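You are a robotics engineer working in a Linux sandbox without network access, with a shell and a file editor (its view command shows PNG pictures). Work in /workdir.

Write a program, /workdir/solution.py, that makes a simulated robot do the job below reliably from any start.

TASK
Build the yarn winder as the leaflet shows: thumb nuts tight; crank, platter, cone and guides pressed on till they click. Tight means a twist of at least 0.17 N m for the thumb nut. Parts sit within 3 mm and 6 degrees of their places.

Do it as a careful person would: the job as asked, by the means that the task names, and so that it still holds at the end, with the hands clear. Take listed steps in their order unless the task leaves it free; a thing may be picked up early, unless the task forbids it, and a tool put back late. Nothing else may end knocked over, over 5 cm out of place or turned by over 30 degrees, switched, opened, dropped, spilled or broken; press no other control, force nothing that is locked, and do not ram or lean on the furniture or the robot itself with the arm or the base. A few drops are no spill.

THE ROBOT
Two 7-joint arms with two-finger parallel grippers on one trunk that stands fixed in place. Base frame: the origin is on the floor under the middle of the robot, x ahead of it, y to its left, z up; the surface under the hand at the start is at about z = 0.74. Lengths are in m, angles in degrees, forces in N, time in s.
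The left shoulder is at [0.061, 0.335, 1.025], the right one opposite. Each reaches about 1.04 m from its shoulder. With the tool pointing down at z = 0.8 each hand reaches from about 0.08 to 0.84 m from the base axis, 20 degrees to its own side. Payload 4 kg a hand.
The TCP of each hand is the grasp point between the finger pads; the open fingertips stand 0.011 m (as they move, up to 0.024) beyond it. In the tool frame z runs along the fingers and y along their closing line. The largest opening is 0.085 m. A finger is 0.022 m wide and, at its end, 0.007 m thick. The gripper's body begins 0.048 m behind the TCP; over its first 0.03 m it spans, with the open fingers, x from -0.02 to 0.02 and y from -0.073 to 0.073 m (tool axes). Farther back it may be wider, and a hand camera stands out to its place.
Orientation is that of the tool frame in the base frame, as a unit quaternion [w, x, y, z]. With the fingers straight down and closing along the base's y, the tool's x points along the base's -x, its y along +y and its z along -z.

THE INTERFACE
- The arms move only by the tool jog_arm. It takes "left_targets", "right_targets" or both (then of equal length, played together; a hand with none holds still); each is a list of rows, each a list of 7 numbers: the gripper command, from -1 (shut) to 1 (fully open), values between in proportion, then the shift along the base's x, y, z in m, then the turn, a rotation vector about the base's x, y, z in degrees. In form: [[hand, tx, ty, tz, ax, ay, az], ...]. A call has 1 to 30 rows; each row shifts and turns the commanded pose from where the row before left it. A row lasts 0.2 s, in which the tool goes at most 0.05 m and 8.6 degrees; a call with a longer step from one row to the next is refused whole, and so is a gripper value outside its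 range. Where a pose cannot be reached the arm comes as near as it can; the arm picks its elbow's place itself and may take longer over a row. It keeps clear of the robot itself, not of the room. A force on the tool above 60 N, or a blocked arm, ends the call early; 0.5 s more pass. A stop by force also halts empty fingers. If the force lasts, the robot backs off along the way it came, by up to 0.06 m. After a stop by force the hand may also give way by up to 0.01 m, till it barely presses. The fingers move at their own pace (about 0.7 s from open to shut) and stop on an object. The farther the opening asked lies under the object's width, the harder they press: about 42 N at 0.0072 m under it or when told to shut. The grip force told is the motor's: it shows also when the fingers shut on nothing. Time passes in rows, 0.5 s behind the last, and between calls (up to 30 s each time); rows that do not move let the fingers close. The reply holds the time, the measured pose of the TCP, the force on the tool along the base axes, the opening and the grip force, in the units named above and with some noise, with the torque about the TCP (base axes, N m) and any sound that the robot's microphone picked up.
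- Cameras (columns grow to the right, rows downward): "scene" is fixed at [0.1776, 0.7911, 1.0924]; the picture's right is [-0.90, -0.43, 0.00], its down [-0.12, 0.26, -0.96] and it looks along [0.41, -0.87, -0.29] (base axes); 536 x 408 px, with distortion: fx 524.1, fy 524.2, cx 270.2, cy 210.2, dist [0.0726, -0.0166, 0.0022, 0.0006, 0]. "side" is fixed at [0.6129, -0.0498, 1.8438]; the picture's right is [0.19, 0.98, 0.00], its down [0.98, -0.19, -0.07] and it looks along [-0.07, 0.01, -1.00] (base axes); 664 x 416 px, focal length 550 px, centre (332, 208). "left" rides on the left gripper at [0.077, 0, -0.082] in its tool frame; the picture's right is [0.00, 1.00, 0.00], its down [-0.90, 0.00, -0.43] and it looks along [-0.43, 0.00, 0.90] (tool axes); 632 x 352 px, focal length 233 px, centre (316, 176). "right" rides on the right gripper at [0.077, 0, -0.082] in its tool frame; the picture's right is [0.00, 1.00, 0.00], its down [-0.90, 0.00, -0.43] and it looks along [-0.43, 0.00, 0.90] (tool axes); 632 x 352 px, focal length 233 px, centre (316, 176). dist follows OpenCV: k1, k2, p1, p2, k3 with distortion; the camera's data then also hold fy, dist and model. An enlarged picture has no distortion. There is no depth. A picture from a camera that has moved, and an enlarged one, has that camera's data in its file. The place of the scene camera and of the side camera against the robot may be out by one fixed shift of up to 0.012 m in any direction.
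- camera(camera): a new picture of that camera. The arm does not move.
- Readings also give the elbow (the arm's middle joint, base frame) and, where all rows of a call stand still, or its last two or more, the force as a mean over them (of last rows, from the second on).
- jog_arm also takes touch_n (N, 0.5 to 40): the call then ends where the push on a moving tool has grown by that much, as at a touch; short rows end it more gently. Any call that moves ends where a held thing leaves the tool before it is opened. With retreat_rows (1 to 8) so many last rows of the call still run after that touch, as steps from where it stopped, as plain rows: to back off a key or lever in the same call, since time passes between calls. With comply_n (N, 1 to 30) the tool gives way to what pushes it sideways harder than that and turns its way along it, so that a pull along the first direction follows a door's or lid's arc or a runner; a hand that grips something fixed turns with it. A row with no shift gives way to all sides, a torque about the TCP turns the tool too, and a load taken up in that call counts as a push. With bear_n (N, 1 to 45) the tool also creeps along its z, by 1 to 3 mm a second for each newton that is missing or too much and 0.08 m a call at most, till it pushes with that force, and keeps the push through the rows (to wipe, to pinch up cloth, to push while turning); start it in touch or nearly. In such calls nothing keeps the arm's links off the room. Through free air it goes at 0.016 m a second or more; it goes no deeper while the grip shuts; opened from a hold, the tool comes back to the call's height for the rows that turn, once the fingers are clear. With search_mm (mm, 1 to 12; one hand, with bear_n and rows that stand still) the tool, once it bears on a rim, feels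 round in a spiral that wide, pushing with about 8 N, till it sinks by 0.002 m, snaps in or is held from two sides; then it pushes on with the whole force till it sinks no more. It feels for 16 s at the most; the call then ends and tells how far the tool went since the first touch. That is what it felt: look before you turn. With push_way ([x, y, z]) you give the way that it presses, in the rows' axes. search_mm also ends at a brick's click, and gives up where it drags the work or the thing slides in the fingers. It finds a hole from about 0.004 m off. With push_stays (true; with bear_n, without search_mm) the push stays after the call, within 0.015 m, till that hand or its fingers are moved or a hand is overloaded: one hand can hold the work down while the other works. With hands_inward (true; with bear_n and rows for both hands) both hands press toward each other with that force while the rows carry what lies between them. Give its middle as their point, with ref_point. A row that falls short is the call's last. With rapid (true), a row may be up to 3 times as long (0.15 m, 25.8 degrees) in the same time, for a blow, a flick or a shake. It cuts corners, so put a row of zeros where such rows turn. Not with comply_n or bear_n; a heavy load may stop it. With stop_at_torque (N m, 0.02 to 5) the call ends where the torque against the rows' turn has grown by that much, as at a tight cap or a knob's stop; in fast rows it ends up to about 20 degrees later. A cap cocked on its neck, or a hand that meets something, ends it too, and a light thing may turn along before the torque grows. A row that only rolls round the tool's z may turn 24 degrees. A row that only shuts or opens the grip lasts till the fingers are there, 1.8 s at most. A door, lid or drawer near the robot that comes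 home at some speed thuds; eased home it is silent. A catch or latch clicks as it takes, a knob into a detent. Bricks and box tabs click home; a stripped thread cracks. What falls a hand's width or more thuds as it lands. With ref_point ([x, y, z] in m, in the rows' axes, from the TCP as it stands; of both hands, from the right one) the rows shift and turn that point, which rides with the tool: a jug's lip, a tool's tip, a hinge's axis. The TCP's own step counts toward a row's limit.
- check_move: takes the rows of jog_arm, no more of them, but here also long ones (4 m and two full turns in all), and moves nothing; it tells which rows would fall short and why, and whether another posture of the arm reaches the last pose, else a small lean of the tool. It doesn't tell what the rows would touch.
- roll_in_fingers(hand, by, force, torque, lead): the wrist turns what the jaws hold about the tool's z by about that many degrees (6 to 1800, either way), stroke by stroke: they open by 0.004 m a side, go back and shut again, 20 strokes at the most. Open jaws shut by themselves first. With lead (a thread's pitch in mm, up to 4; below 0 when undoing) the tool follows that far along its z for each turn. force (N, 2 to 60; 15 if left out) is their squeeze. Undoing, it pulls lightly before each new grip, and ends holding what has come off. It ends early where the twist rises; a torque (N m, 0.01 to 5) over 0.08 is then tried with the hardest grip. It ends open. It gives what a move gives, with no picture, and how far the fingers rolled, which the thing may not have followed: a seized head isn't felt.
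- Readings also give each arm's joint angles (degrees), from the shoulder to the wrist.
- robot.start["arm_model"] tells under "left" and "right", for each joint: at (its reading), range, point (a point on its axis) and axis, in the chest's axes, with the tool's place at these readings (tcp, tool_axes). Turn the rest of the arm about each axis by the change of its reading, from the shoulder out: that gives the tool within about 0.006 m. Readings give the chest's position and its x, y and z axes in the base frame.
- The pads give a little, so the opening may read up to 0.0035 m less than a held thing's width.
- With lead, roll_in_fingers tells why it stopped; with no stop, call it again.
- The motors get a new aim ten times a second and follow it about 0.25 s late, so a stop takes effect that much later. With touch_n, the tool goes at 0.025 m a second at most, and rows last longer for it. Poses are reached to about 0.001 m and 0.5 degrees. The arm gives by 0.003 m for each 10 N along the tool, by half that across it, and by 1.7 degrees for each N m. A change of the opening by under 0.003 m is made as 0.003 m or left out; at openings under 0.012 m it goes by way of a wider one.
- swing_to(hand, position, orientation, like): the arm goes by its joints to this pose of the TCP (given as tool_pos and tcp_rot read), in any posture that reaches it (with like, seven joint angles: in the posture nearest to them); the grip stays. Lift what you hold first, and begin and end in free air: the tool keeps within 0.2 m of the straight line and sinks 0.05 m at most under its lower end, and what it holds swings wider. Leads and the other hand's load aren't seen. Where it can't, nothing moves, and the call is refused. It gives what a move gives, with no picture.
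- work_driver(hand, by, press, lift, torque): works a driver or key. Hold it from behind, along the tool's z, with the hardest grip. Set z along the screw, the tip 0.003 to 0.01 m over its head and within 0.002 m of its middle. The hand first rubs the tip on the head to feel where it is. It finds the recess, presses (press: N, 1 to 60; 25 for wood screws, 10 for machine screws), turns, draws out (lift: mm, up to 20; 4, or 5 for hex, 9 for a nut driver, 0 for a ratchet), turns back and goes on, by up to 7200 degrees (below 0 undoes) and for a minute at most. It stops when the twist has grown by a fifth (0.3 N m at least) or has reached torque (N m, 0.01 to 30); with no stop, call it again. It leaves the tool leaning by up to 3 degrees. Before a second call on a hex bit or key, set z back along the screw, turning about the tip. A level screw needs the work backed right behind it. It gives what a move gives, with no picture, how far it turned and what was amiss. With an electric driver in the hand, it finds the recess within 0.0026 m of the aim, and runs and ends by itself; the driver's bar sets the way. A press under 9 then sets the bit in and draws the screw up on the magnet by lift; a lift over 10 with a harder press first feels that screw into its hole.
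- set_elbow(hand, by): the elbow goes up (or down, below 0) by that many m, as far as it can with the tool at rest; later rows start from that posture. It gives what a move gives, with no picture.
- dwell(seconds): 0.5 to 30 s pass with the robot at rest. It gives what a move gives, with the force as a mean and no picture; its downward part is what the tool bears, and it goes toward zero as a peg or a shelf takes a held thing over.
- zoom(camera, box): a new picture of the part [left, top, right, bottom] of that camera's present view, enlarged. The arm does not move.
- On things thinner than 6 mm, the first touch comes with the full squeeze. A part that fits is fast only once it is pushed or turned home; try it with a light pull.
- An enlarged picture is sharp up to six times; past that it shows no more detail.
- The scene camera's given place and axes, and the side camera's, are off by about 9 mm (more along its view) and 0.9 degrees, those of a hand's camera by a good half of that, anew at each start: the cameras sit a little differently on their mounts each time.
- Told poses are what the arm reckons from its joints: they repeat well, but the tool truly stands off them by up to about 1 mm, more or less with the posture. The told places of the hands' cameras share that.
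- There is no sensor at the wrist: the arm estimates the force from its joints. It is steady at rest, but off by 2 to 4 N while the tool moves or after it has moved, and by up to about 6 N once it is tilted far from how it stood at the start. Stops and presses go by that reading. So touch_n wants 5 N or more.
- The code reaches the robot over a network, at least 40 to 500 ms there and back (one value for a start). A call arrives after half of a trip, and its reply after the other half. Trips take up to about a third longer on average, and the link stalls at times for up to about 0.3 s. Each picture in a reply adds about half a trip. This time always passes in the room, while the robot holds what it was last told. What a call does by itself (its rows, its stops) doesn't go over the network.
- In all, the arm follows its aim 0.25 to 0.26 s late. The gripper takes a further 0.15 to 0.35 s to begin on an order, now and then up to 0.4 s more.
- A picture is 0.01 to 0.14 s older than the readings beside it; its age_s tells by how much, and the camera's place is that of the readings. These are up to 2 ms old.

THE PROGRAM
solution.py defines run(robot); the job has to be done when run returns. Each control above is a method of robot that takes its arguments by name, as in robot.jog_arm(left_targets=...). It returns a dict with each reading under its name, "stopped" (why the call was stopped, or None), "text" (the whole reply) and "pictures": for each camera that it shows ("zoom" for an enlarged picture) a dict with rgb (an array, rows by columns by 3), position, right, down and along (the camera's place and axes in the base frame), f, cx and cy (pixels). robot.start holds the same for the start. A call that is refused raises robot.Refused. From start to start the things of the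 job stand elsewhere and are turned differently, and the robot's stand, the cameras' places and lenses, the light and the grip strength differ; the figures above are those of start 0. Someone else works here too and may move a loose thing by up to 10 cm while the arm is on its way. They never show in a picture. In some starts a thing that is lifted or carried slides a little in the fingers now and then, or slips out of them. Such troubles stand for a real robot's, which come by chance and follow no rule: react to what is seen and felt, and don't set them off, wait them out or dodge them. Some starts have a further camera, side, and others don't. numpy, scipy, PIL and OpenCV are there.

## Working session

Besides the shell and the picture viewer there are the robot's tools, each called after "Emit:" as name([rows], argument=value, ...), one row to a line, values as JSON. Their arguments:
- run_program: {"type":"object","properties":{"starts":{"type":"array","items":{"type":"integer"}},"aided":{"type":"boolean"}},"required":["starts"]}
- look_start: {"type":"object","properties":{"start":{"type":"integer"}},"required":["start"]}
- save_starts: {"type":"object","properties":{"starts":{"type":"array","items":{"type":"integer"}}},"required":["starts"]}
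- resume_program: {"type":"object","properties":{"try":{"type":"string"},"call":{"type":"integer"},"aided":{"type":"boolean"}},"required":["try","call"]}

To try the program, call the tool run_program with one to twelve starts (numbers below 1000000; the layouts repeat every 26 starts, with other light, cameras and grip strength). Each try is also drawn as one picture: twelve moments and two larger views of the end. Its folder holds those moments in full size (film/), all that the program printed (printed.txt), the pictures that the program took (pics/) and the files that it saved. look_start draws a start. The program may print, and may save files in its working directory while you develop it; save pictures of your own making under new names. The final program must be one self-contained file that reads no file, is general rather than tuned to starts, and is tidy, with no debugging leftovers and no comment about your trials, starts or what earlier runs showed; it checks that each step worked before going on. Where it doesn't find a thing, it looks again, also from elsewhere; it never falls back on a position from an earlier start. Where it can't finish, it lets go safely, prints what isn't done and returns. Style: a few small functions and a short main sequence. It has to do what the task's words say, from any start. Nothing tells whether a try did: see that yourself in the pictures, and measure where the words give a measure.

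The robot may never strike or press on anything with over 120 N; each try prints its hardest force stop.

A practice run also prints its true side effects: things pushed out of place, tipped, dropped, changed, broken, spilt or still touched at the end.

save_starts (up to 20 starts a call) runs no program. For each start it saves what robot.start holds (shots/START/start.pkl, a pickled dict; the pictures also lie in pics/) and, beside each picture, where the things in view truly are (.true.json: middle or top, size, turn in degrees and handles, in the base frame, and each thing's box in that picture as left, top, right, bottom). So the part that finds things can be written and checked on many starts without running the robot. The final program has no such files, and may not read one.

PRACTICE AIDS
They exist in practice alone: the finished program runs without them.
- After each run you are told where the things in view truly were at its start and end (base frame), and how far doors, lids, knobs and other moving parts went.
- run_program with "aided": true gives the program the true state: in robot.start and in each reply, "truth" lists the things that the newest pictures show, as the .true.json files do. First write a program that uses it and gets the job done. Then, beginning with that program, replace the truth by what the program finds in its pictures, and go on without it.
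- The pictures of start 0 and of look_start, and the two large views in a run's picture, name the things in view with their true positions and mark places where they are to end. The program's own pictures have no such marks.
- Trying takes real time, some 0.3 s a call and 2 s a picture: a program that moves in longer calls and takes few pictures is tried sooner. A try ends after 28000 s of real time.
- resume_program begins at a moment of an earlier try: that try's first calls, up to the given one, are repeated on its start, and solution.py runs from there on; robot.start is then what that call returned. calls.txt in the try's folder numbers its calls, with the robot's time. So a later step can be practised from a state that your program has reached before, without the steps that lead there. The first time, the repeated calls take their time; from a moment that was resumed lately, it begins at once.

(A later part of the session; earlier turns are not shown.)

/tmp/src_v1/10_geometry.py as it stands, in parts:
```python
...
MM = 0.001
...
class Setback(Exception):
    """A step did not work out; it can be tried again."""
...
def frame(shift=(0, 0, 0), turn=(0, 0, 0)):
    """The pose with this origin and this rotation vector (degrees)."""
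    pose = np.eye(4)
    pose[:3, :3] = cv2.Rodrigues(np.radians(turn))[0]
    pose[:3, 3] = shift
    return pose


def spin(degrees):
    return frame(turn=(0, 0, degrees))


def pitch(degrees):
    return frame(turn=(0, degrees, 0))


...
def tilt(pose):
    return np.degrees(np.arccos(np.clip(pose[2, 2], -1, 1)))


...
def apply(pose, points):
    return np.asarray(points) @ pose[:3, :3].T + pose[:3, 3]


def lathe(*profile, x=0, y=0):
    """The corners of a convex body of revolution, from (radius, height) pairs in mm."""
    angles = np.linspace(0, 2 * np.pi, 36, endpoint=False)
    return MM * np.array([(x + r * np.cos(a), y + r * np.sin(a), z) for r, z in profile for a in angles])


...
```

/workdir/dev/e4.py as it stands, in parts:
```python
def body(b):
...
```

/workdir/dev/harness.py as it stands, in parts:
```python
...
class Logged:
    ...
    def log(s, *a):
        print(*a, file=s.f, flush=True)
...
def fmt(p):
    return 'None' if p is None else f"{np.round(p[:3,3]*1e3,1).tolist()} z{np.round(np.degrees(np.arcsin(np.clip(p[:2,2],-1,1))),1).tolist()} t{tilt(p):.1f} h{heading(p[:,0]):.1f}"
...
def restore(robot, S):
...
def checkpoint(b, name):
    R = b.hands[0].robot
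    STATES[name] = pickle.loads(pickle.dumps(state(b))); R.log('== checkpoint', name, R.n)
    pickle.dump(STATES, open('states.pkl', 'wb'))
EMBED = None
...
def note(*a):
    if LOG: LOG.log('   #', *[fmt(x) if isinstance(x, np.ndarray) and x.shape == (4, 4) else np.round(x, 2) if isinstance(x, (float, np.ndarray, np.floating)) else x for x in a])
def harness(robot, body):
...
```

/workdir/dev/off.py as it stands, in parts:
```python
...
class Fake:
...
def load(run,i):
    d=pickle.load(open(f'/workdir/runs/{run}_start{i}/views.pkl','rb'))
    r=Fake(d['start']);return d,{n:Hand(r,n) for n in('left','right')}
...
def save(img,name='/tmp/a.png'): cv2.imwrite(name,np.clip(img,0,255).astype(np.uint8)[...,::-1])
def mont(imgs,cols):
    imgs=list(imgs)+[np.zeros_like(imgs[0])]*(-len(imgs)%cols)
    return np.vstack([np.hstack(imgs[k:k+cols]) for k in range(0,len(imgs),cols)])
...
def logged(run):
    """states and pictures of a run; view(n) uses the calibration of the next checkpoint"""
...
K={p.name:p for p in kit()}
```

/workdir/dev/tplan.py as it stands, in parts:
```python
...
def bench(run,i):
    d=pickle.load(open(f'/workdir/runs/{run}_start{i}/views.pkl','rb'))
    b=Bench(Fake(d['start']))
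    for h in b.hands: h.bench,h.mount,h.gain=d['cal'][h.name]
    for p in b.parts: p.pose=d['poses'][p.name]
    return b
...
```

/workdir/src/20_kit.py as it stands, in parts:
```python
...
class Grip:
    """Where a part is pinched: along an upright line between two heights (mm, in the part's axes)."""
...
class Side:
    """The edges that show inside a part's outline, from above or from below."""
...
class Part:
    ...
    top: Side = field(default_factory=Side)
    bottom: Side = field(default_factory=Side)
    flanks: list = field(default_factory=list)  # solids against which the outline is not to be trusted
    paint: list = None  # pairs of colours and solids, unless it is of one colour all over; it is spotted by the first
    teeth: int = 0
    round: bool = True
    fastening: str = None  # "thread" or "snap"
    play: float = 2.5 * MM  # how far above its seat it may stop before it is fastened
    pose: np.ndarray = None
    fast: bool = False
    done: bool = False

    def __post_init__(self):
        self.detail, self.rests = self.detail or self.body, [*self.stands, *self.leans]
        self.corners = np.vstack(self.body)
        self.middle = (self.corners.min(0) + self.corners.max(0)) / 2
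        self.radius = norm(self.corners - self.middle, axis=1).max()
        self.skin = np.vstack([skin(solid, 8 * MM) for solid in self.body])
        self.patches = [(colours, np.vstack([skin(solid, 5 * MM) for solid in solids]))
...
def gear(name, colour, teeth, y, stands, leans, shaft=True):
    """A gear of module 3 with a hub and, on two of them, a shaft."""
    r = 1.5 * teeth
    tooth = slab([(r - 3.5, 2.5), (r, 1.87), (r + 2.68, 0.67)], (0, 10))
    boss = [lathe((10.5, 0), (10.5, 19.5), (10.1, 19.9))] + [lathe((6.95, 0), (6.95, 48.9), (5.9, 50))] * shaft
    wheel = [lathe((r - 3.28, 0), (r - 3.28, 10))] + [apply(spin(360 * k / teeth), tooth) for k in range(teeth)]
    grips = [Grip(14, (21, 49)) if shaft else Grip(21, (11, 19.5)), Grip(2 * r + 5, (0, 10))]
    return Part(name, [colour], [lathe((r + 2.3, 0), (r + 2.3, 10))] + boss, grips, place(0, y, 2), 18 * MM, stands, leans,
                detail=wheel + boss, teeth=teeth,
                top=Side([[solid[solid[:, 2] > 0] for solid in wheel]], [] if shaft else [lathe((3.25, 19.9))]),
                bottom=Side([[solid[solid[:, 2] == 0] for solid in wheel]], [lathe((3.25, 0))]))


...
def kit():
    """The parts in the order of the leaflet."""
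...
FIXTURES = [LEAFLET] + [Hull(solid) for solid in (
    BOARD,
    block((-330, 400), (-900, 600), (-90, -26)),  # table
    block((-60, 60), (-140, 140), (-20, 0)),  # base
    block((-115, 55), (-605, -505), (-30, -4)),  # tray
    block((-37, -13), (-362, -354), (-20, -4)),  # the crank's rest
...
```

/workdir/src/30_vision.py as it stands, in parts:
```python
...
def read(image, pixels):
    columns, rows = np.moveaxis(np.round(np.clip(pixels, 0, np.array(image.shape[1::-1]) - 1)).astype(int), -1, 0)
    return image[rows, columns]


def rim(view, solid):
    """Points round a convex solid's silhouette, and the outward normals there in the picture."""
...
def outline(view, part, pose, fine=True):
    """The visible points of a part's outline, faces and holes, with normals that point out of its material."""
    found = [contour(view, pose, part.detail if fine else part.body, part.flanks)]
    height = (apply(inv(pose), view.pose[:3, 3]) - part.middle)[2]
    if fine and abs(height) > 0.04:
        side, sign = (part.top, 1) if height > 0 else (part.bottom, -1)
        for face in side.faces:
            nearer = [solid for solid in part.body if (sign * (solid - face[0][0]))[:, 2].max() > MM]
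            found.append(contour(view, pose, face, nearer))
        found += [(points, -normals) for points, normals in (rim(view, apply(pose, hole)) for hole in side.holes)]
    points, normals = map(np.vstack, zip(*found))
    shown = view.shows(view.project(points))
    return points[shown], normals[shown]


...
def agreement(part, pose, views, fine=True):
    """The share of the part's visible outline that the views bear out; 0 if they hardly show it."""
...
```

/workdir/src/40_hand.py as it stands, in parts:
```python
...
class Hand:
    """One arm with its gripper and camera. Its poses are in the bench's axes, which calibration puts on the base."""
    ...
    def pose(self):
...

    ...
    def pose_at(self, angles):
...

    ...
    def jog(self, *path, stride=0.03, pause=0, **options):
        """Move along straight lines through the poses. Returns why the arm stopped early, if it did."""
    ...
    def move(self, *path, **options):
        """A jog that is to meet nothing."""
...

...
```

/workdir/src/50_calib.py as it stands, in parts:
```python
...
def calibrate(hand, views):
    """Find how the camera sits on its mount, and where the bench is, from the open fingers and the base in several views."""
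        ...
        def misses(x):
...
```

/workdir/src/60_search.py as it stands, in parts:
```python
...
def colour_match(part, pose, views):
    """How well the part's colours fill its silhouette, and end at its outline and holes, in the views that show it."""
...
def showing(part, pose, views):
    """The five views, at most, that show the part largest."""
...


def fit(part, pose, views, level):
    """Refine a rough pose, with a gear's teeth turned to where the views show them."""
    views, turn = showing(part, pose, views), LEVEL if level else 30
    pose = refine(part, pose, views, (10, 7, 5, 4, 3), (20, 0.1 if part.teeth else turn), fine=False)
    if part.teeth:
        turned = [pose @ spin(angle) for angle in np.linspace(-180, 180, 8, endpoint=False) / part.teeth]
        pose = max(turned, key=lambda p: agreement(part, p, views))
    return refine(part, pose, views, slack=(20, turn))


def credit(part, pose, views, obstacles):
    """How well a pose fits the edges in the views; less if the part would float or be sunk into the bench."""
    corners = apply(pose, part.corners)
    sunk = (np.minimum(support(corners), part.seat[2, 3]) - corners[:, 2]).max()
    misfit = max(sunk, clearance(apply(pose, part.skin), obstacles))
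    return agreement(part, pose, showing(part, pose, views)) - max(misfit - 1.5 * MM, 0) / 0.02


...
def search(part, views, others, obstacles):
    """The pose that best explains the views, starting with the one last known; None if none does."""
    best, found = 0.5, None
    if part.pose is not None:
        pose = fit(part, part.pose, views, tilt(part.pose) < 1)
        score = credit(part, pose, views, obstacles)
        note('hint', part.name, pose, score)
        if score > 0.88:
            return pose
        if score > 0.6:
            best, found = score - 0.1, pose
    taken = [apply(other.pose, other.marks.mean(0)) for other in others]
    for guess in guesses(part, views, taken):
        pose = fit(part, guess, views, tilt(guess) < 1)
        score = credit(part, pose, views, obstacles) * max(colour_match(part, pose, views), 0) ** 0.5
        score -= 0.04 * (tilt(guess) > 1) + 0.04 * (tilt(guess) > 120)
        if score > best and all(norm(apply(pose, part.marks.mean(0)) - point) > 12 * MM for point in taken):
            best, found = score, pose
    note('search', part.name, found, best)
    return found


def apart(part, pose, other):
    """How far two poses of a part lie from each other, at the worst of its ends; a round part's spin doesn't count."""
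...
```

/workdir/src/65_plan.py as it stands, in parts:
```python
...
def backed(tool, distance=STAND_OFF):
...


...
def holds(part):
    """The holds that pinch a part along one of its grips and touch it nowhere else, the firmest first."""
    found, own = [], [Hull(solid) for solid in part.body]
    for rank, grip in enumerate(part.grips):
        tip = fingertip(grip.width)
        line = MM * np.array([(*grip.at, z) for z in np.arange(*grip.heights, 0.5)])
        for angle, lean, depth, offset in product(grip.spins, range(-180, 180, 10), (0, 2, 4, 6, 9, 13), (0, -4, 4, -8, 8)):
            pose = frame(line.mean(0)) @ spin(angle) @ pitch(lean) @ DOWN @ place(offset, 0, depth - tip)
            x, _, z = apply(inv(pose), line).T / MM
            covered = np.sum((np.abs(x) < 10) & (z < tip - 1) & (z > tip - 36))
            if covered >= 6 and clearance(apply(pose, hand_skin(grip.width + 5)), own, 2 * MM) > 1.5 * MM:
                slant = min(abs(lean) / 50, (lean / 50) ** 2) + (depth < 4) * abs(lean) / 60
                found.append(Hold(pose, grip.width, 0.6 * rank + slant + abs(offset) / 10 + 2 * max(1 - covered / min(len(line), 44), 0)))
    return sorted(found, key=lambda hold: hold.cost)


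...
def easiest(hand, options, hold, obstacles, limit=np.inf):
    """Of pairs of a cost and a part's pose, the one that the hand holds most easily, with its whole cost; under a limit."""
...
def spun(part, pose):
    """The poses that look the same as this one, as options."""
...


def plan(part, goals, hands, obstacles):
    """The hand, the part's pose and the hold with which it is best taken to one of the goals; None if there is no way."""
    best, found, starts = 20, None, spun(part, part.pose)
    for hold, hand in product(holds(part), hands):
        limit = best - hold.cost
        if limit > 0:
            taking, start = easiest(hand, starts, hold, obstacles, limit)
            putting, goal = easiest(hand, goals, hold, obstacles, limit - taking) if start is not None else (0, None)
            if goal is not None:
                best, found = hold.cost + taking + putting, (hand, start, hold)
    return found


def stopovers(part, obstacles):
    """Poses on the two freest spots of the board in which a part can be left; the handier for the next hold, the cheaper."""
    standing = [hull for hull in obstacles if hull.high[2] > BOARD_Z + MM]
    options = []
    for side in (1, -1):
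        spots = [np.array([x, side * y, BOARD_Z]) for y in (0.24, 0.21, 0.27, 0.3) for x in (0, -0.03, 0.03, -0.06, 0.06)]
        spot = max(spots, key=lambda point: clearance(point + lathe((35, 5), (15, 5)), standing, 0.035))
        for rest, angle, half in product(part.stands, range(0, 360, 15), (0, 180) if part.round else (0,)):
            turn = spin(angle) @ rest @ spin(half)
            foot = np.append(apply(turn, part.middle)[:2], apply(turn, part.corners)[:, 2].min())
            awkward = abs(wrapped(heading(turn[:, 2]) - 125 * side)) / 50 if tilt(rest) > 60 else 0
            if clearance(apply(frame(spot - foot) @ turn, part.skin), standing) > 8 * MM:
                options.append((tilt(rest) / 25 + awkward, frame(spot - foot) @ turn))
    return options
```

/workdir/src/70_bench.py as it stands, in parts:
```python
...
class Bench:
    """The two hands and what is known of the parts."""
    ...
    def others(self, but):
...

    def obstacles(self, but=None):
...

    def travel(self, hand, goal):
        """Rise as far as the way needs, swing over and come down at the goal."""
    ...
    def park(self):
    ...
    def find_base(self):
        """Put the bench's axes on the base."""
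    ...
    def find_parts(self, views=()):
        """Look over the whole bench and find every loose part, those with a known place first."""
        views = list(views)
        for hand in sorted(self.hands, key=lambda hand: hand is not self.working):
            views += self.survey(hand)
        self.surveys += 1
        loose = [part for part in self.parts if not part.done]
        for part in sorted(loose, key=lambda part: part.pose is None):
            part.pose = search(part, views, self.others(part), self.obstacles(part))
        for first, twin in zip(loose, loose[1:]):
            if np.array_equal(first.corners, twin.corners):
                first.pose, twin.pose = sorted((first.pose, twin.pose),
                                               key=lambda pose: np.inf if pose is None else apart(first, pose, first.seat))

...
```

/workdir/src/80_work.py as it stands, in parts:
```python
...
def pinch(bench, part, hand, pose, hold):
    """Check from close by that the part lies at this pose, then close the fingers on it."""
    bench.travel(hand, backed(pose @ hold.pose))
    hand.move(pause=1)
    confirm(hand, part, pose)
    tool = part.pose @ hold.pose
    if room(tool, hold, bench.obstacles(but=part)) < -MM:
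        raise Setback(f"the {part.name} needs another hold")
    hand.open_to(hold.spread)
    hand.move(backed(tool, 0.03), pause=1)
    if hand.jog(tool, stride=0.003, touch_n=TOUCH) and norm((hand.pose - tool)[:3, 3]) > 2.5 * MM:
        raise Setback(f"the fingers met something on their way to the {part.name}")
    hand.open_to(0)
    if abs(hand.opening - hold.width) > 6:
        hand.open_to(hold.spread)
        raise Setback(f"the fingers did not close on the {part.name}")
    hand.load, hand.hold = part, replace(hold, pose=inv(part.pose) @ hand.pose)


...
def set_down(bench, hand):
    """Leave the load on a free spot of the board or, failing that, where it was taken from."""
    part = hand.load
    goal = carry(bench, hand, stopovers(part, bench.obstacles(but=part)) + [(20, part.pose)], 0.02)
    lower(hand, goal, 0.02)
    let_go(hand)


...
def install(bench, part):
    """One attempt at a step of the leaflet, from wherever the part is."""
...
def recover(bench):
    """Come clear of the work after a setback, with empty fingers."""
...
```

View /tmp/a.png

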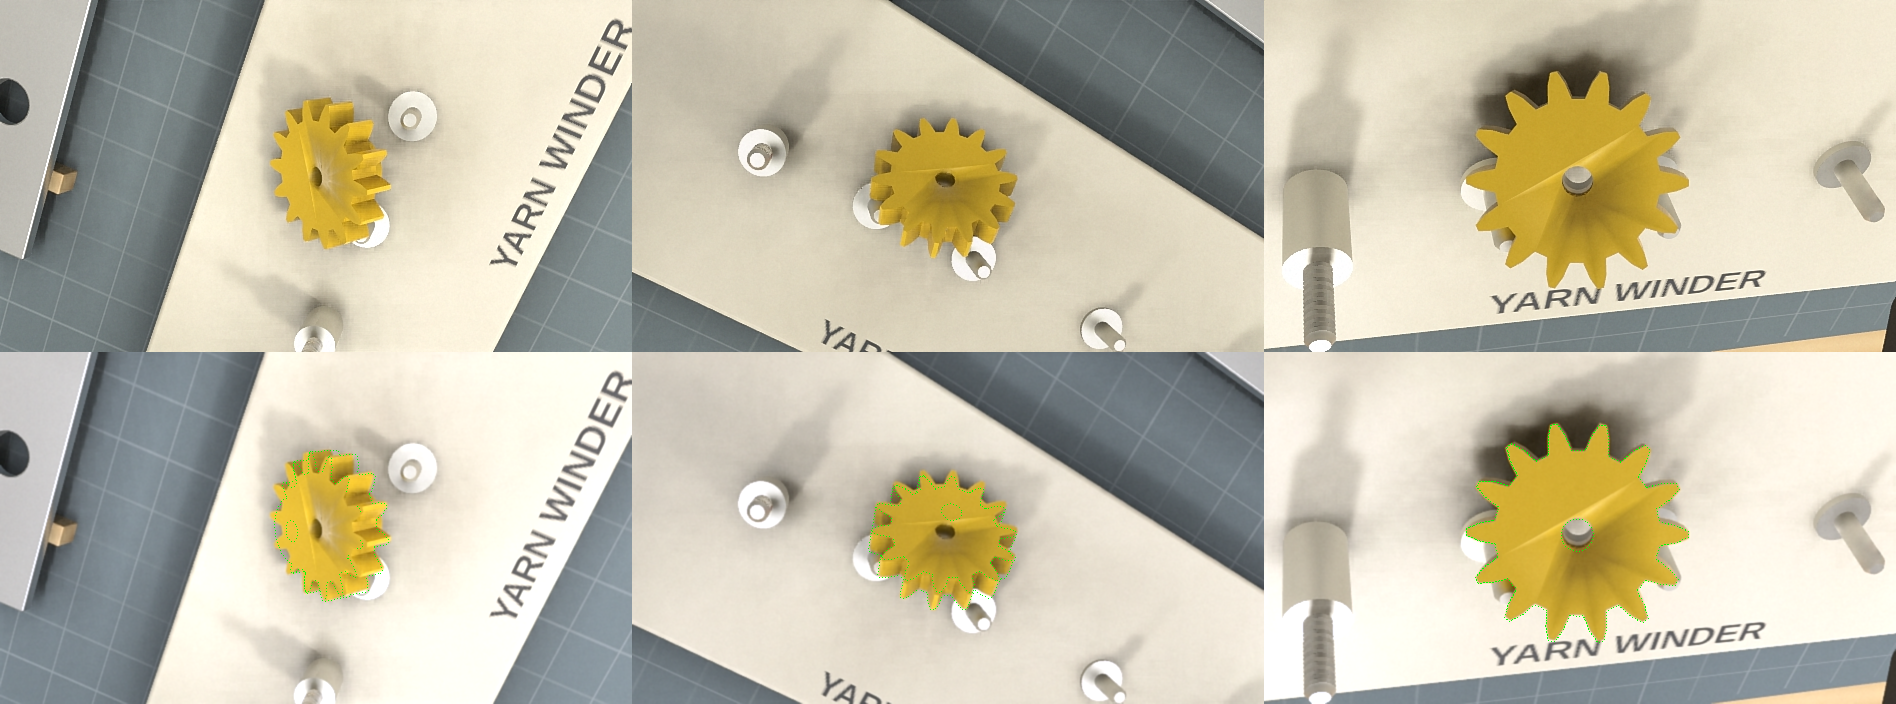

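```bash
cd /workdir; cat > /tmp/v.py <<'EOF'
exec(open('/workdir/dev/off.py').read())
S=pickle.load(open('/workdir/runs/015_start5/states.pkl','rb'))
b=restore(Fake(None),S['surveyed']);part=b.parts[0]
part.pose=frame((-0.1715,0.1536,-0.0061))@spin(53)@pitch(180)
obs=b.obstacles(but=part);st=stopovers(part,obs);print(len(st),len(holds(part)))
h=b.hands[0]
for hold in holds(part):
    if abs(hold.pose[2,2])>0.9 or hold.pose[2,2]<0: continue
    a=easiest(h,spun(part,part.pose),hold,obs);c=easiest(h,st,hold,obs)
    print(hold.width,fmt(hold.pose),round(hold.cost,1),round(a[0],1),round(c[0],1))
EOF
OMP_NUM_THREADS=1 python3 /tmp/v.py | head -70
```

```text
192 1076
47.0 [-0.0, -17.1, 4.8] z[0.0, 90.0] t90.0 h90.0 2.4 inf inf
47.0 [-0.0, -15.1, 4.8] z[0.0, 90.0] t90.0 h90.0 2.4 inf inf
47.0 [-0.0, -12.1, 4.8] z[0.0, 90.0] t90.0 h90.0 2.4 inf inf
47.0 [-0.0, -8.1, 4.8] z[0.0, 90.0] t90.0 h90.0 2.4 inf inf
47.0 [-0.0, -16.8, 1.8] z[0.0, 80.0] t80.0 h90.0 2.6 inf inf
47.0 [-0.0, -14.9, 2.1] z[0.0, 80.0] t80.0 h90.0 2.6 inf inf
47.0 [-0.0, -11.9, 2.7] z[0.0, 80.0] t80.0 h90.0 2.6 inf inf
47.0 [-0.0, -8.0, 3.3] z[0.0, 80.0] t80.0 h90.0 2.6 inf inf
47.0 [0.0, 16.8, 1.8] z[-0.0, -80.0] t80.0 h90.0 2.6 inf inf
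47.0 [0.0, 14.9, 2.1] z[-0.0, -80.0] t80.0 h90.0 2.6 inf inf
47.0 [0.0, 11.9, 2.7] z[-0.0, -80.0] t80.0 h90.0 2.6 inf inf
47.0 [0.0, 8.0, 3.3] z[-0.0, -80.0] t80.0 h90.0 2.6 inf inf
47.0 [-0.0, -17.1, 8.8] z[0.0, 90.0] t90.0 h90.0 2.8 inf inf
47.0 [-0.0, -17.1, 0.7] z[0.0, 90.0] t90.0 h90.0 2.8 inf inf
47.0 [-0.0, -15.1, 8.8] z[0.0, 90.0] t90.0 h90.0 2.8 inf inf
47.0 [-0.0, -15.1, 0.7] z[0.0, 90.0] t90.0 h90.0 2.8 inf inf
47.0 [-0.0, -12.1, 8.8] z[0.0, 90.0] t90.0 h90.0 2.8 inf inf
47.0 [-0.0, -12.1, 0.7] z[0.0, 90.0] t90.0 h90.0 2.8 inf inf
47.0 [-0.0, -8.1, 8.8] z[0.0, 90.0] t90.0 h90.0 2.8 inf inf
47.0 [-0.0, -8.1, 0.7] z[0.0, 90.0] t90.0 h90.0 2.8 inf inf
47.0 [-0.0, -16.1, -1.1] z[0.0, 70.0] t70.0 h90.0 2.8 inf inf
47.0 [-0.0, -14.2, -0.4] z[0.0, 70.0] t70.0 h90.0 2.8 inf inf
47.0 [-0.0, -11.4, 0.6] z[0.0, 70.0] t70.0 h90.0 2.8 inf inf
47.0 [-0.0, -7.6, 2.0] z[0.0, 70.0] t70.0 h90.0 2.8 inf inf
47.0 [0.0, 16.1, -1.1] z[-0.0, -70.0] t70.0 h90.0 2.8 inf inf
47.0 [0.0, 14.2, -0.4] z[-0.0, -70.0] t70.0 h90.0 2.8 inf inf
47.0 [0.0, 11.4, 0.6] z[-0.0, -70.0] t70.0 h90.0 2.8 inf inf
47.0 [0.0, 7.6, 2.0] z[-0.0, -70.0] t70.0 h90.0 2.8 inf inf
47.0 [-0.0, -14.8, -3.8] z[0.0, 60.0] t60.0 h90.0 3.0 2.1 inf
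47.0 [-0.0, -13.1, -2.8] z[0.0, 60.0] t60.0 h90.0 3.0 2.6 inf
47.0 [-0.0, -10.5, -1.3] z[0.0, 60.0] t60.0 h90.0 3.0 inf inf
47.0 [-0.0, -7.0, 0.7] z[0.0, 60.0] t60.0 h90.0 3.0 inf inf
47.0 [-0.0, -17.5, 5.7] z[0.0, 80.0] t80.0 h90.0 3.0 inf inf
47.0 [-0.0, -16.1, -2.2] z[0.0, 80.0] t80.0 h90.0 3.0 inf inf
47.0 [-0.0, -15.5, 6.1] z[0.0, 80.0] t80.0 h90.0 3.0 inf inf
47.0 [-0.0, -14.2, -1.8] z[0.0, 80.0] t80.0 h90.0 3.0 inf inf
47.0 [-0.0, -12.6, 6.6] z[0.0, 80.0] t80.0 h90.0 3.0 inf inf
47.0 [-0.0, -11.2, -1.3] z[0.0, 80.0] t80.0 h90.0 3.0 inf inf
47.0 [-0.0, -8.7, 7.3] z[0.0, 80.0] t80.0 h90.0 3.0 inf inf
47.0 [-0.0, -7.3, -0.6] z[0.0, 80.0] t80.0 h90.0 3.0 inf inf
47.0 [0.0, 16.1, -2.2] z[-0.0, -80.0] t80.0 h90.0 3.0 inf inf
47.0 [0.0, 17.5, 5.7] z[-0.0, -80.0] t80.0 h90.0 3.0 inf inf
47.0 [0.0, 14.2, -1.8] z[-0.0, -80.0] t80.0 h90.0 3.0 inf inf
47.0 [0.0, 15.5, 6.1] z[-0.0, -80.0] t80.0 h90.0 3.0 inf inf
47.0 [0.0, 11.2, -1.3] z[-0.0, -80.0] t80.0 h90.0 3.0 inf inf
47.0 [0.0, 12.6, 6.6] z[-0.0, -80.0] t80.0 h90.0 3.0 inf inf
47.0 [0.0, 7.3, -0.6] z[-0.0, -80.0] t80.0 h90.0 3.0 inf inf
47.0 [0.0, 8.7, 7.3] z[-0.0, -80.0] t80.0 h90.0 3.0 inf inf
47.0 [0.0, 14.8, -3.8] z[-0.0, -60.0] t60.0 h90.0 3.0 inf inf
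47.0 [0.0, 13.1, -2.8] z[-0.0, -60.0] t60.0 h90.0 3.0 inf inf
47.0 [0.0, 10.5, -1.3] z[-0.0, -60.0] t60.0 h90.0 3.0 inf inf
47.0 [0.0, 7.0, 0.7] z[-0.0, -60.0] t60.0 h90.0 3.0 inf inf
21 [-0.0, -19.8, 23.0] z[0.0, 90.0] t90.0 h90.0 3.1 inf inf
21 [-0.0, -17.8, 23.0] z[0.0, 90.0] t90.0 h90.0 3.1 inf inf
21 [-0.0, -14.8, 23.0] z[0.0, 90.0] t90.0 h90.0 3.1 inf inf
21 [-0.0, -10.8, 23.0] z[0.0, 90.0] t90.0 h90.0 3.2 inf inf
47.0 [-0.0, -11.6, -4.9] z[0.0, 50.0] t50.0 h90.0 3.2 2.1 inf
47.0 [-0.0, -9.3, -3.0] z[0.0, 50.0] t50.0 h90.0 3.2 inf inf
47.0 [-0.0, -6.2, -0.4] z[0.0, 50.0] t50.0 h90.0 3.2 inf inf
47.0 [-0.0, -17.4, 2.7] z[0.0, 70.0] t70.0 h90.0 3.2 inf inf
47.0 [-0.0, -14.7, -4.9] z[0.0, 70.0] t70.0 h90.0 3.2 4.3 inf
47.0 [-0.0, -15.5, 3.3] z[0.0, 70.0] t70.0 h90.0 3.2 inf inf
47.0 [-0.0, -12.8, -4.2] z[0.0, 70.0] t70.0 h90.0 3.2 inf inf
47.0 [-0.0, -12.7, 4.4] z[0.0, 70.0] t70.0 h90.0 3.2 inf inf
47.0 [-0.0, -10.0, -3.1] z[0.0, 70.0] t70.0 h90.0 3.2 inf inf
47.0 [-0.0, -9.0, 5.7] z[0.0, 70.0] t70.0 h90.0 3.2 inf inf
47.0 [-0.0, -6.2, -1.8] z[0.0, 70.0] t70.0 h90.0 3.2 inf inf
47.0 [0.0, 14.7, -4.9] z[-0.0, -70.0] t70.0 h90.0 3.2 inf inf
47.0 [0.0, 17.4, 2.7] z[-0.0, -70.0] t70.0 h90.0 3.2 inf infTraceback (most recent call last):
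  File "/tmp/v.py", line 10, in <module>
    print(hold.width,fmt(hold.pose),round(hold.cost,1),round(a[0],1),round(c[0],1))
    ~~~~~^^^^^^^^^^^^^^^^^^^^^^^^^^^^^^^^^^^^^^^^^^^^^^^^^^^^^^^^^^^^^^^^^^^^^^^^^^
BrokenPipeError: [Errno 32] Broken pipe
```

```bash
cd /workdir; cp -r src /tmp/src_v2; python3 - <<'EOF'
import re
def sub(f,a,b):
    s=open(f).read();assert s.count(a)==1,(f,a,s.count(a));open(f,'w').write(s.replace(a,b))
sub('src/65_plan.py',"(0, 180) if part.round else (0,)","(90, 270) if part.round else (0,)")
sub('src/65_plan.py',"(0, 2, 4, 6, 9, 13)","(0, 1, 2, 4, 6, 9, 13)")
EOF
cat > /tmp/v.py <<'EOF'
exec(open('/workdir/dev/off.py').read())
ims=[]
for run in ('018_start0','018_start1','018_start4'):
    S,P,view=logged(run)
    L=open(f'runs/{run}/log.txt').read().split('\n')
    for name in ('idler gear','left thumb nut','platter'):
        k=[i for i,l in enumerate(L) if l.startswith('   # plan '+name)][0]
        ns=[int(l.split()[0]) for l in L[:k] if ' zoom ' in l][-1:]
        ims+=[P[n]['rgb'][:,140:492] for n in ns]
save(mont(ims,5))
EOF
OMP_NUM_THREADS=1 python3 /tmp/v.py; grep -B22 -A3 SETBACK runs/018_start1/log.txt | cut -c1-220
```

```text
287 968s swing_to l  -> [-157.0, 128.2, 147.3] t12.1 h-178.3 F [-0.7, 0.0, -1.2] T [0.04, -0.2, 0.0] o85.2 g0  
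288 969s dwell l seconds=0.5 -> [-156.5, 128.6, 147.5] t12.0 h-178.2 F [-1.1, 0.4, -1.0] T [0.02, -0.23, -0.01] o85.2 g0  
289 zoom l
290 975s swing_to l  -> [-166.0, 117.7, 147.6] t11.9 h-79.7 F [-1.4, 0.5, -1.2] T [0.04, -0.28, -0.04] o85.2 g0  
291 977s dwell l seconds=0.5 -> [-166.0, 117.7, 147.6] t11.9 h-79.7 F [-1.3, 0.5, -1.3] T [0.05, -0.26, -0.04] o85.2 g0  
292 zoom l
   # hint platter [-130.7, 98.2, -26.4] z[-0.0, -0.0] t0.0 h12.1 0.8
   # search platter [-130.7, 98.2, -26.4] z[-0.0, -0.0] t0.0 h3.9 0.74
   # plan platter direct right 18 [-0.0, -0.0, 46.1] z[0.0, 0.0] t180.0 h-90.0 0.33
293 984s swing_to l  -> [-114.9, 377.9, 229.0] t5.9 h-84.7 F [-0.9, 0.8, -0.3] T [0.0, -0.14, 0.0] o85.2 g0  
294 987s swing_to l  -> [-228.3, 580.8, 309.1] t0.4 h-89.8 F [0.4, 0.3, -0.7] T [0.12, 0.0, -0.11] o85.2 g0  
295 990s swing_to r  -> [-82.2, -192.4, 205.9] t0.8 h-72.9 F [-0.6, 0.4, 1.4] T [0.02, -0.23, -0.14] o85.2 g0  
296 992s swing_to r  -> [-131.1, 98.8, 69.2] t0.2 h-56.2 F [0.9, 1.1, 1.3] T [0.16, 0.18, -0.05] o85.2 g0  
297 994s jog_arm r rows=1 g1.00 [0.0, 0.0, 0.0] [0.0, 0.0, 0.0] -> [-130.7, 98.3, 69.4] t0.1 h-56.4 F [0.7, 0.2, 0.4] T [0.16, 0.14, -0.06] o85.2 g0  
   # confirm [-130.7, 98.2, -26.4] z[-0.0, -0.0] t0.0 h123.9
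298 zoom r
   # follow platter [-129.8, 98.0, -25.5] z[-0.0, 0.0] t0.0 h125.4 0.82
299 996s jog_arm r rows=2 g-0.27 [0.0, 0.0, 0.0] [0.0, 0.0, 0.0] -> [-130.7, 98.3, 69.3] t0.1 h-56.4 F [0.8, 0.2, 0.4] T [0.16, 0.14, -0.04] o30.8 g0  
300 997s jog_arm r rows=2 g-0.27 [0.9, -0.1, -19.1] [-0.0, 0.0, 1.5] -> [-129.5, 98.5, 50.4] t0.1 h-54.8 F [-0.5, -0.4, 1.4] T [-0.09, -0.05, -0.02] o30.8 g0  
301 1000s jog_arm r touch_n=8 rows=10 g-0.27 [0.0, -0.0, -30.0] [0.0, 0.0, 0.0] -> [-129.8, 98.1, 20.7] t0.1 h-54.8 F [-0.3, 0.3, 1.5] T [0.05, -0.14, -0.1] o30.8 g0  
302 1002s jog_arm r rows=2 g-1.00 [0.0, 0.0, 0.0] [0.0, 0.0, 0.0] -> [-129.9, 98.1, 20.8] t0.1 h-54.8 F [-0.4, 0.3, 1.5] T [0.06, -0.13, -0.08] o0.0 g30  
303 1004s jog_arm r rows=2 g-0.27 [0.0, 0.0, 0.0] [0.0, 0.0, 0.0] -> [-129.9, 98.1, 20.8] t0.2 h-54.8 F [-0.4, 0.3, 1.5] T [0.04, -0.14, -0.09] o30.8 g0  
   # SETBACK the fingers did not close on the platter
304 1005s jog_arm r rows=4 g-0.27 [-0.1, -0.0, 30.2] [0.1, -0.1, -0.2] -> [-130.1, 98.0, 50.6] t0.2 h-54.8 F [-0.2, 0.6, 0.2] T [-0.05, -0.01, -0.03] o30.8 g0  
305 1007s jog_arm r rows=2 g1.00 [0.0, 0.0, 0.0] [0.0, 0.0, 0.0] -> [-130.0, 98.1, 50.7] t0.2 h-54.8 F [-0.1, 0.6, 0.2] T [-0.02, -0.05, -0.02] o84.8 g0  
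== checkpoint setback platter 1 305
```

View /tmp/a.png

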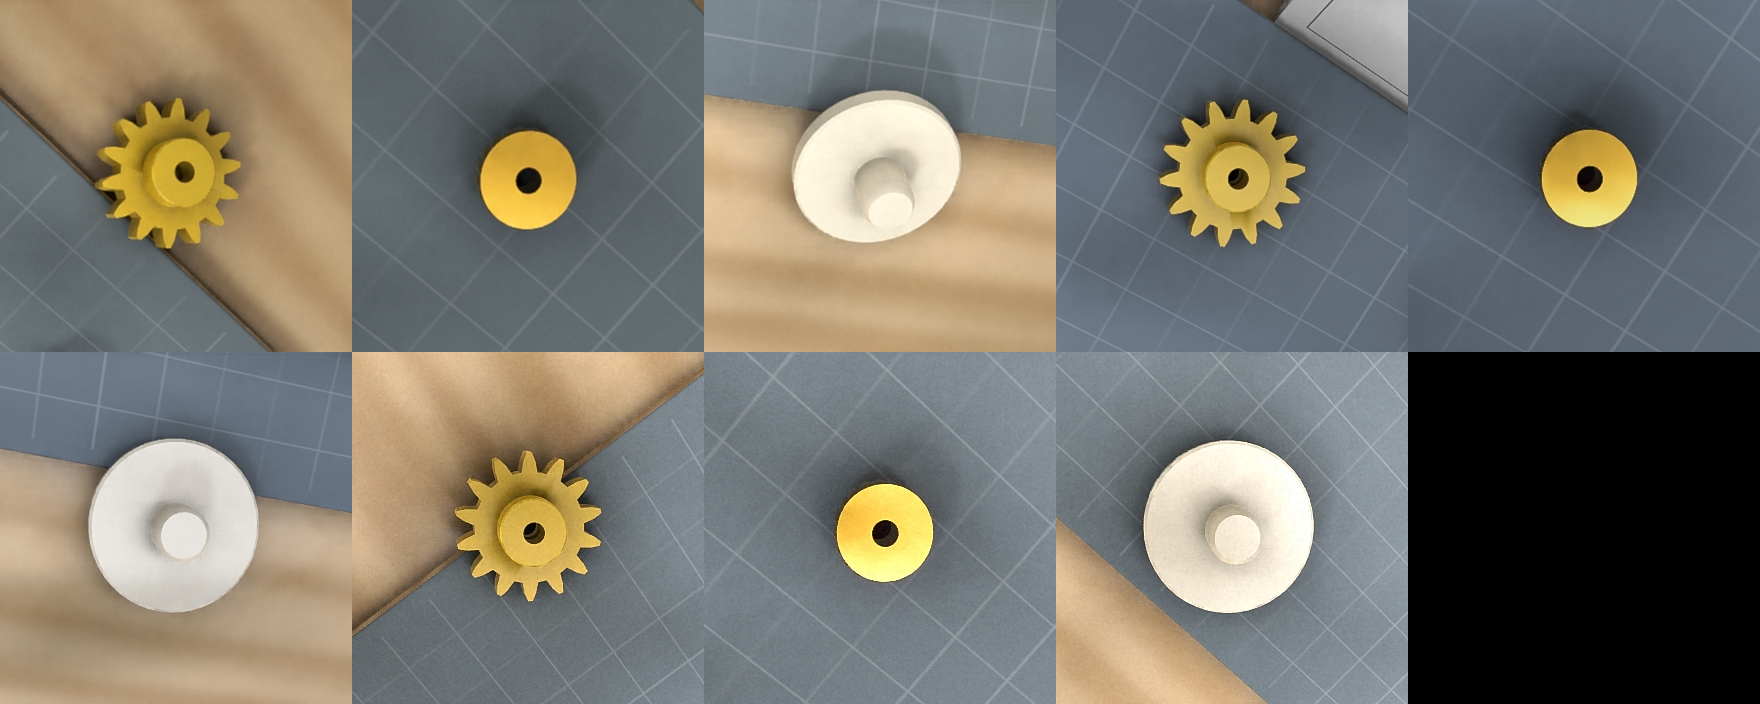

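```bash
cd /workdir; sed -n '/setback platter 1/,/placed platter/p' runs/018_start1/log.txt | grep '#' | cut -c1-200 | head -20; grep -h "hint\|search" runs/018_start[014]/log.txt | awk '{print $2,$3,$4,$NF}' | sort | awk '{k=$1" "$2" "($3~/^\[/?"":$3); a[k]=a[k]" "$4} END{for(k in a) print k":"a[k]}' | sort
```

```text
   # hint platter [-131.9, 100.8, -11.6] z[-0.0, 0.0] t0.0 h120.0 -0.01
   # search platter [-175.8, 156.5, -25.4] z[-0.0, 0.0] t0.0 h-4.9 0.57
   # plan platter direct left 18 [-0.0, -0.0, 46.1] z[0.0, 0.0] t180.0 h-90.0 0.33
   # confirm [-175.8, 156.5, -25.4] z[-0.0, 0.0] t0.0 h55.1
   # follow platter [-175.0, 155.8, -25.5] z[-0.0, 0.0] t0.0 h55.3 0.8
   # gauge [0.2, -0.5, 46.3] z[-0.1, 0.1] t179.8 h-90.0
   # follow platter [-0.3, -0.4, 47.1] z[0.1, 1.4] t178.6 h-88.4 0.75
   # gauge [-0.3, -0.4, 47.1] z[0.1, 1.4] t178.6 h-88.4
   # follow platter [-0.3, 0.1, 46.9] z[0.8, -0.5] t179.0 h-86.2 0.82
   # base [-0.8, -0.1, -0.0] z[0.0, 0.0] t0.1 h-0.2 0.88
   # short 1.01
   # confirm [2.8, 35.1, 39.5] z[-0.8, 0.6] t1.0 h75.0
   # follow platter [-0.0, 36.7, 40.6] z[0.2, -0.7] t0.7 h74.5 0.8
hint crank : 0.9 0.93 0.88
hint far yarn: 0.83 0.86 0.86
hint gear plate: 1.0 1.0 1.0
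hint idler gear: 0.88 0.89 0.92
hint large gear: -0.04 -0.1 0.91
hint left thumb: 0.85 0.85 0.85
hint near yarn: 0.83 0.86 0.87
hint platter : 0.8 0.8 -0.01 0.76
hint right thumb: 0.79 0.84 0.86
hint small gear: 0.9 0.9 0.9
hint winding cone: 0.89 0.92 0.99
search crank : 0.74 0.78 0.78 0.72
search far yarn: 0.75 0.79 0.8 0.8 0.83 0.84
search gear plate: 0.85 0.88 0.88
search idler gear: 0.73 0.78 0.8 0.89
search large gear: 0.72 0.75 0.85 0.89 0.9
search left thumb: 0.77 0.77 0.78 0.83 0.87 0.9
search near yarn: 0.74 0.76 0.76 0.8 0.8 0.83
search platter : 0.89 0.72 0.74 0.84 0.57 0.84 0.66
search right thumb: 0.7 0.75 0.76 0.76 0.85 0.88
search small gear: 0.58 0.82 0.92
search winding cone: 0.92 0.93 0.93
```

```bash
cd /workdir; cat > dev/sub.py <<'EOF'
def sub(f,a,b):
    f='/workdir/src/'+f if '/' not in f else f
    s=open(f).read();assert s.count(a)==1,(f,a,s.count(a));open(f,'w').write(s.replace(a,b))
EOF
python3 - <<'EOF'
exec(open('/workdir/dev/sub.py').read())
sub('20_kit.py',"""                top=Side([[solid[solid[:, 2] > 0] for solid in wheel]], [] if shaft else [lathe((3.25, 19.9))]),
""","""                top=Side([upper]) if shaft else Side([upper, [lathe((10.3, 19.9))]], [lathe((3.25, 19.9))]),
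""")
sub('20_kit.py',"""    grips = [Grip(14, (21, 49)) if""","""    upper, lower = ([solid[solid[:, 2] == z * MM] for solid in wheel] for z in (10, 0))
    grips = [Grip(14, (21, 49)) if""")
sub('20_kit.py',"bottom=Side([[solid[solid[:, 2] == 0] for solid in wheel]], [lathe((3.25, 0))]))","bottom=Side([lower], [lathe((3.25, 0))]))")
sub('20_kit.py',"""    pose: np.ndarray = None
""","""    pose: np.ndarray = None
    misses: list = field(default_factory=list)  # its pose and the tool's, each time that the fingers failed to take it
""")
sub('30_vision.py',"""        found += [(points, -normals) for points, normals in (rim(view, apply(pose, hole)) for hole in side.holes)]
""","""        found += 2 * [(points, -normals) for points, normals in (rim(view, apply(pose, hole)) for hole in side.holes)]
""")
sub('60_search.py','''    """How well a pose fits the edges in the views; less if the part would float or be sunk into the bench."""''',
'''    """How well a pose fits the edges in the views; less if the part would float or be sunk, or was missed there."""''')
sub('60_search.py','''    return agreement(part, pose, showing(part, pose, views)) - max(misfit - 1.5 * MM, 0) / 0.02
''','''    missed = sum(apart(part, pose, before) < 5 * MM for before, _ in part.misses)
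    return agreement(part, pose, showing(part, pose, views)) - max(misfit - 1.5 * MM, 0) / 0.02 - 0.06 * min(missed, 2)


def settle(part, guess, views, obstacles):
    """Fit a guess and, since a disc looks much alike from both sides, its upside-down twin. Returns credit and pose."""
    poses = [fit(part, guess, views)]
    if part.bottom.faces:
        disc = frame(part.body[0].mean(0))
        poses.append(fit(part, poses[0] @ disc @ pitch(180) @ inv(disc), views))
    return max(((credit(part, pose, views, obstacles), pose) for pose in poses), key=lambda item: item[0])
''')
sub('60_search.py','''def fit(part, pose, views, level):''','''def fit(part, pose, views):''')
sub('60_search.py','''LEVEL if level else 30''','''LEVEL if tilt(pose) < 1 else 30''')
sub('60_search.py','''        pose = fit(part, part.pose, views, tilt(part.pose) < 1)
        score = credit(part, pose, views, obstacles)
''','''        score, pose = settle(part, part.pose, views, obstacles)
''')
sub('60_search.py','''        pose = fit(part, guess, views, tilt(guess) < 1)
        score = credit(part, pose, views, obstacles) * max(colour_match(part, pose, views), 0) ** 0.5
        score -= 0.04 * (tilt(guess) > 1) + 0.04 * (tilt(guess) > 120)
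''','''        score, pose = settle(part, guess, views, obstacles)
        score = score * max(colour_match(part, pose, views), 0) ** 0.5 - 0.04 * (tilt(pose) > 1)
''')
sub('70_bench.py','''            part.pose = search(part, views, self.others(part), self.obstacles(part))
        for first''','''            found = search(part, views, self.others(part), self.obstacles(part))
            part.pose = part.pose if found is None else found
        for first''')
# failed holds cost more
sub('65_plan.py','''    for hold, hand in product(holds(part), hands):
        limit = best - hold.cost
        if limit > 0:
            taking, start = easiest(hand, starts, hold, obstacles, limit)
''','''    for hold, hand in product(holds(part), hands):
        limit = best - hold.cost
        if limit > 0:
            starts = [(3 * failures(part, pose @ hold.pose), pose) for _, pose in spun(part, part.pose)]
            taking, start = easiest(hand, starts, hold, obstacles, limit)
''')
sub('65_plan.py','''    best, found, starts = 20, None, spun(part, part.pose)''','''    best, found = 20, None''')
sub('65_plan.py','''def plan(part, goals''','''def failures(part, tool):
    """How often the fingers have failed to take the part from about this pose."""
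    return sum(norm((tool - before)[:3, 3]) < 10 * MM and norm(tool - before) < 0.6 for _, before in part.misses)


def plan(part, goals''')
sub('80_work.py','''    bench.travel(hand, backed(pose @ hold.pose))
    hand.move(pause=1)
''','''    part.misses.append((pose, pose @ hold.pose))
    bench.travel(hand, backed(pose @ hold.pose))
    hand.move(pause=1)
''')
sub('80_work.py','''    hand.load, hand.hold = part, replace(''','''    part.misses.clear()
    hand.load, hand.hold = part, replace(''')
EOF
cat > /tmp/v.py <<'EOF'
exec(open('/workdir/dev/off.py').read())
S,P,view=logged('018_start2')
V=[view(n) for n in (95,98)]
part=K['idler gear']
p=S['setback idler gear 2']['P'][0][0];print(fmt(p))
for flip in (0,1):
    q=p@frame((0,0,0.01*flip))@pitch(180*flip)
    r=fit(part,q,V[:2]);print(flip,fmt(r),credit(part,r,V,FIXTURES))
t=time.time();print(fmt(search(part,V,[],FIXTURES)),time.time()-t)
V=[view(n) for n in (48,51)];p=S['surveyed']['P'][0][0]
for flip in (0,1):
    q=p@frame((0,0,0.01*flip))@pitch(180*flip)
    r=fit(part,q,V[:2]);print(flip,fmt(r),agreement(part,r,V),credit(part,r,V,FIXTURES))
EOF
OMP_NUM_THREADS=1 python3 /tmp/v.py; (OMP_NUM_THREADS=1 timeout 560 python3 dev/chain.py 0 | grep -v "^ok .*\['direct [^,]*\]")
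```

```text
[13.7, 21.2, 13.6] z[41.1, 16.7] t45.9 h99.3
ok  idler gear [144.7, 284.3, 7.3] z[89.0, 1.0] t90.0 h1.0 ['stop l w47.0 c2.4 -> t90', 'direct l w21 c2.8'] 9s
ok  idler gear [-103.1, -69.6, 3.9] z[0.0, 0.0] t180.0 h-169.8 ['stop l w47.0 c3.2 -> t90', 'direct l w21 c2.8'] 33s
ok  idler gear [-171.5, 153.6, -6.1] z[-0.0, -0.0] t180.0 h53.0 ['stop r w47.0 c3.4 -> t90', 'direct r w21 c2.8'] 20s
ok  idler gear [162.5, 167.0, 3.9] z[-0.0, -0.0] t180.0 h54.2 ['stop r w47.0 c3.4 -> t90', 'direct r w21 c2.8'] 19s
ok  small gear [90.6, -242.4, 6.4] z[64.3, 17.8] t108.0 h-161.3 ['stop r w41.0 c2.6 -> t108', 'direct r w14 c1.8'] 16s
ok  small gear [-142.2, 397.9, 24.0] z[-0.0, 0.0] t180.0 h-48.6 ['stop l w41.0 c3.0 -> t108', 'direct l w14 c1.8'] 10s
ok  small gear [-178.9, 116.2, 24.0] z[0.0, -0.0] t180.0 h153.8 ['stop l w41.0 c3.0 -> t108', 'direct l w14 c1.8'] 13s
ok  small gear [-48.3, 409.1, 34.0] z[-0.0, 0.0] t180.0 h-0.0 ['stop l w41.0 c3.0 -> t108', 'direct l w14 c1.8'] 11s
ok  left thumb nut [-99.5, -207.1, -2.0] z[0.0, -0.0] t180.0 h130.7 ['stop l w24.5 c5.8 -> t90', 'direct l w24.5 c3.0'] 37s
ok  left thumb nut [123.7, 9.6, -2.0] z[-0.0, 0.0] t180.0 h-56.1 ['stop l w24.5 c6.6 -> t90', 'direct l w24.5 c3.0'] 41s
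BAD left thumb nut [168.0, -165.7, -2.0] z[0.0, 0.0] t180.0 h-114.2 ['NONE'] 25s
ok  platter [-150.9, -100.7, 8.6] z[35.5, 14.0] t141.0 h-157.4 ['stop l w60.5 c3.0 -> t141', 'direct l w60.5 c2.4'] 25s
ok  platter [120.7, -24.9, 18.6] z[32.5, -19.2] t141.0 h148.5 ['stop r w60.5 c3.8 -> t141', 'direct r w60.5 c2.8'] 33s
ok  platter [-191.3, -386.7, 12.0] z[0.0, -0.0] t180.0 h132.8 ['stop r w60.5 c3.2 -> t141', 'direct r w60.5 c2.8'] 18sTraceback (most recent call last):
  File "/tmp/v.py", line 8, in <module>
    r=fit(part,q,V[:2]);print(flip,fmt(r),credit(part,r,V,FIXTURES))
  File "src", line 739, in fit
  File "src", line 739, in <lambda>
  File "src", line 434, in agreement
  File "src", line 376, in outline
  File "src", line 363, in contour
  File "src", line 350, in rim
TypeError: 'NoneType' object is not subscriptable
```

```bash
cd /workdir; python3 - <<'EOF'
exec(open('/workdir/dev/sub.py').read())
sub('20_kit.py',"solid[solid[:, 2] == z * MM]","solid[np.isclose(solid[:, 2], z * MM)]")
sub('65_plan.py','''    options = []
    for side in (1, -1):''','''    as_it_lies = pitch(tilt(part.pose)) if part.round else frame(-part.pose[:3, 3]) @ part.pose
    rests, options = [(tilt(rest) / 25, rest) for rest in part.stands] + [(20, as_it_lies)], []
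    for side in (1, -1):''')
sub('65_plan.py','''        for rest, angle, half in product(part.stands, range''','''        for (cost, rest), angle, half in product(rests, range''')
sub('65_plan.py','''options.append((tilt(rest) / 25 + awkward,''','''options.append((cost + awkward,''')
sub('65_plan.py','''    best, found = 20, None''','''    best, found = 30, None''')
sub('80_work.py','''[(20, part.pose)]''','''[(30, part.pose)]''')
EOF
OMP_NUM_THREADS=1 python3 /tmp/v.py
cat > dev/e6.py <<'EOF'
import zlib
def body(b):
    R=b.hands[0].robot
    rng=np.random.default_rng(zlib.crc32(R.start['pictures']['left']['rgb'].tobytes()))
    dropped=set();armed=[None]
    plain_travel=Bench.travel;plain_swing=Hand.swing
    def travel(s,hand,goal):
        if hand.load and hand.load.name not in dropped and hand.load.name in DROP: armed[0]=goal
        return plain_travel(s,hand,goal)
    def swing(s,start,end):
        if armed[0] is not None and s.load and (norm((s.pose_at(end)-armed[0])[:2,3])<0.05 or rng.random()<0.3):
            armed[0]=None;dropped.add(s.load.name)
            u=rng.choice([rng.uniform(0.2,1),rng.uniform(0.85,1)])
            mid=start+(end-start)*max(u-0.12,0.02)
            plain_swing(s,start,mid)
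            s.grip=1.0
            s.jog(s.pose_at(start+(end-start)*min(u+0.15,1)),stride=0.02,pause=4)
            s.grip=-1.0;s.jog(pause=2)
            note('DROPPED',s.load.name,u)
            raise Setback('dropped '+s.load.name)
        plain_swing(s,start,end)
    Bench.travel=travel;Hand.swing=swing
    if not EMBED:
        b.find_base();V=[]
        for h in b.hands: V+=b.calibrate(h)
        b.find_parts(V)
        checkpoint(b,'surveyed')
    for part in b.parts:
        if part.done: continue
        msgs=[]
        for attempt in range(6):
            try:
                if attempt: recover(b);checkpoint(b,f'setback {part.name} {attempt}')
                install(b,part);break
            except Setback as s:
                msgs.append(str(s).replace(part.name,'*')[:45]);note('SETBACK',s)
        else:
            print('NOT DONE',part.name,end=' ')
            try: recover(b)
            except Setback: pass
            part.done=True
            if part.pose is None: part.pose=part.seat
        if len(msgs)>1: print(part.name,msgs[1:])
        checkpoint(b,'placed '+part.name)
    b.park();print('END')
DROP=[p.name for p in kit()]
def run(robot): harness(robot,body)
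EOF
python3 dev/mk.py dev/e6.py
```

```text
[13.7, 21.2, 13.6] z[41.1, 16.7] t45.9 h99.3
0 [15.1, 21.5, 13.3] z[34.7, 17.5] t40.1 h99.8 0.7532911468367057
1 [20.8, 24.5, 21.0] z[-34.6, -17.4] t140.0 h-80.3 0.8904669735669816
[20.8, 24.5, 21.0] z[-34.6, -17.4] t140.0 h-132.3 5.187907934188843
0 [8.7, 294.7, -16.2] z[-0.0, 0.0] t0.0 h4.3 0.9078033 0.9078033
1 [8.7, 294.6, -6.1] z[0.1, 0.1] t179.9 h-175.7 0.8341985 0.4090235635527279
```

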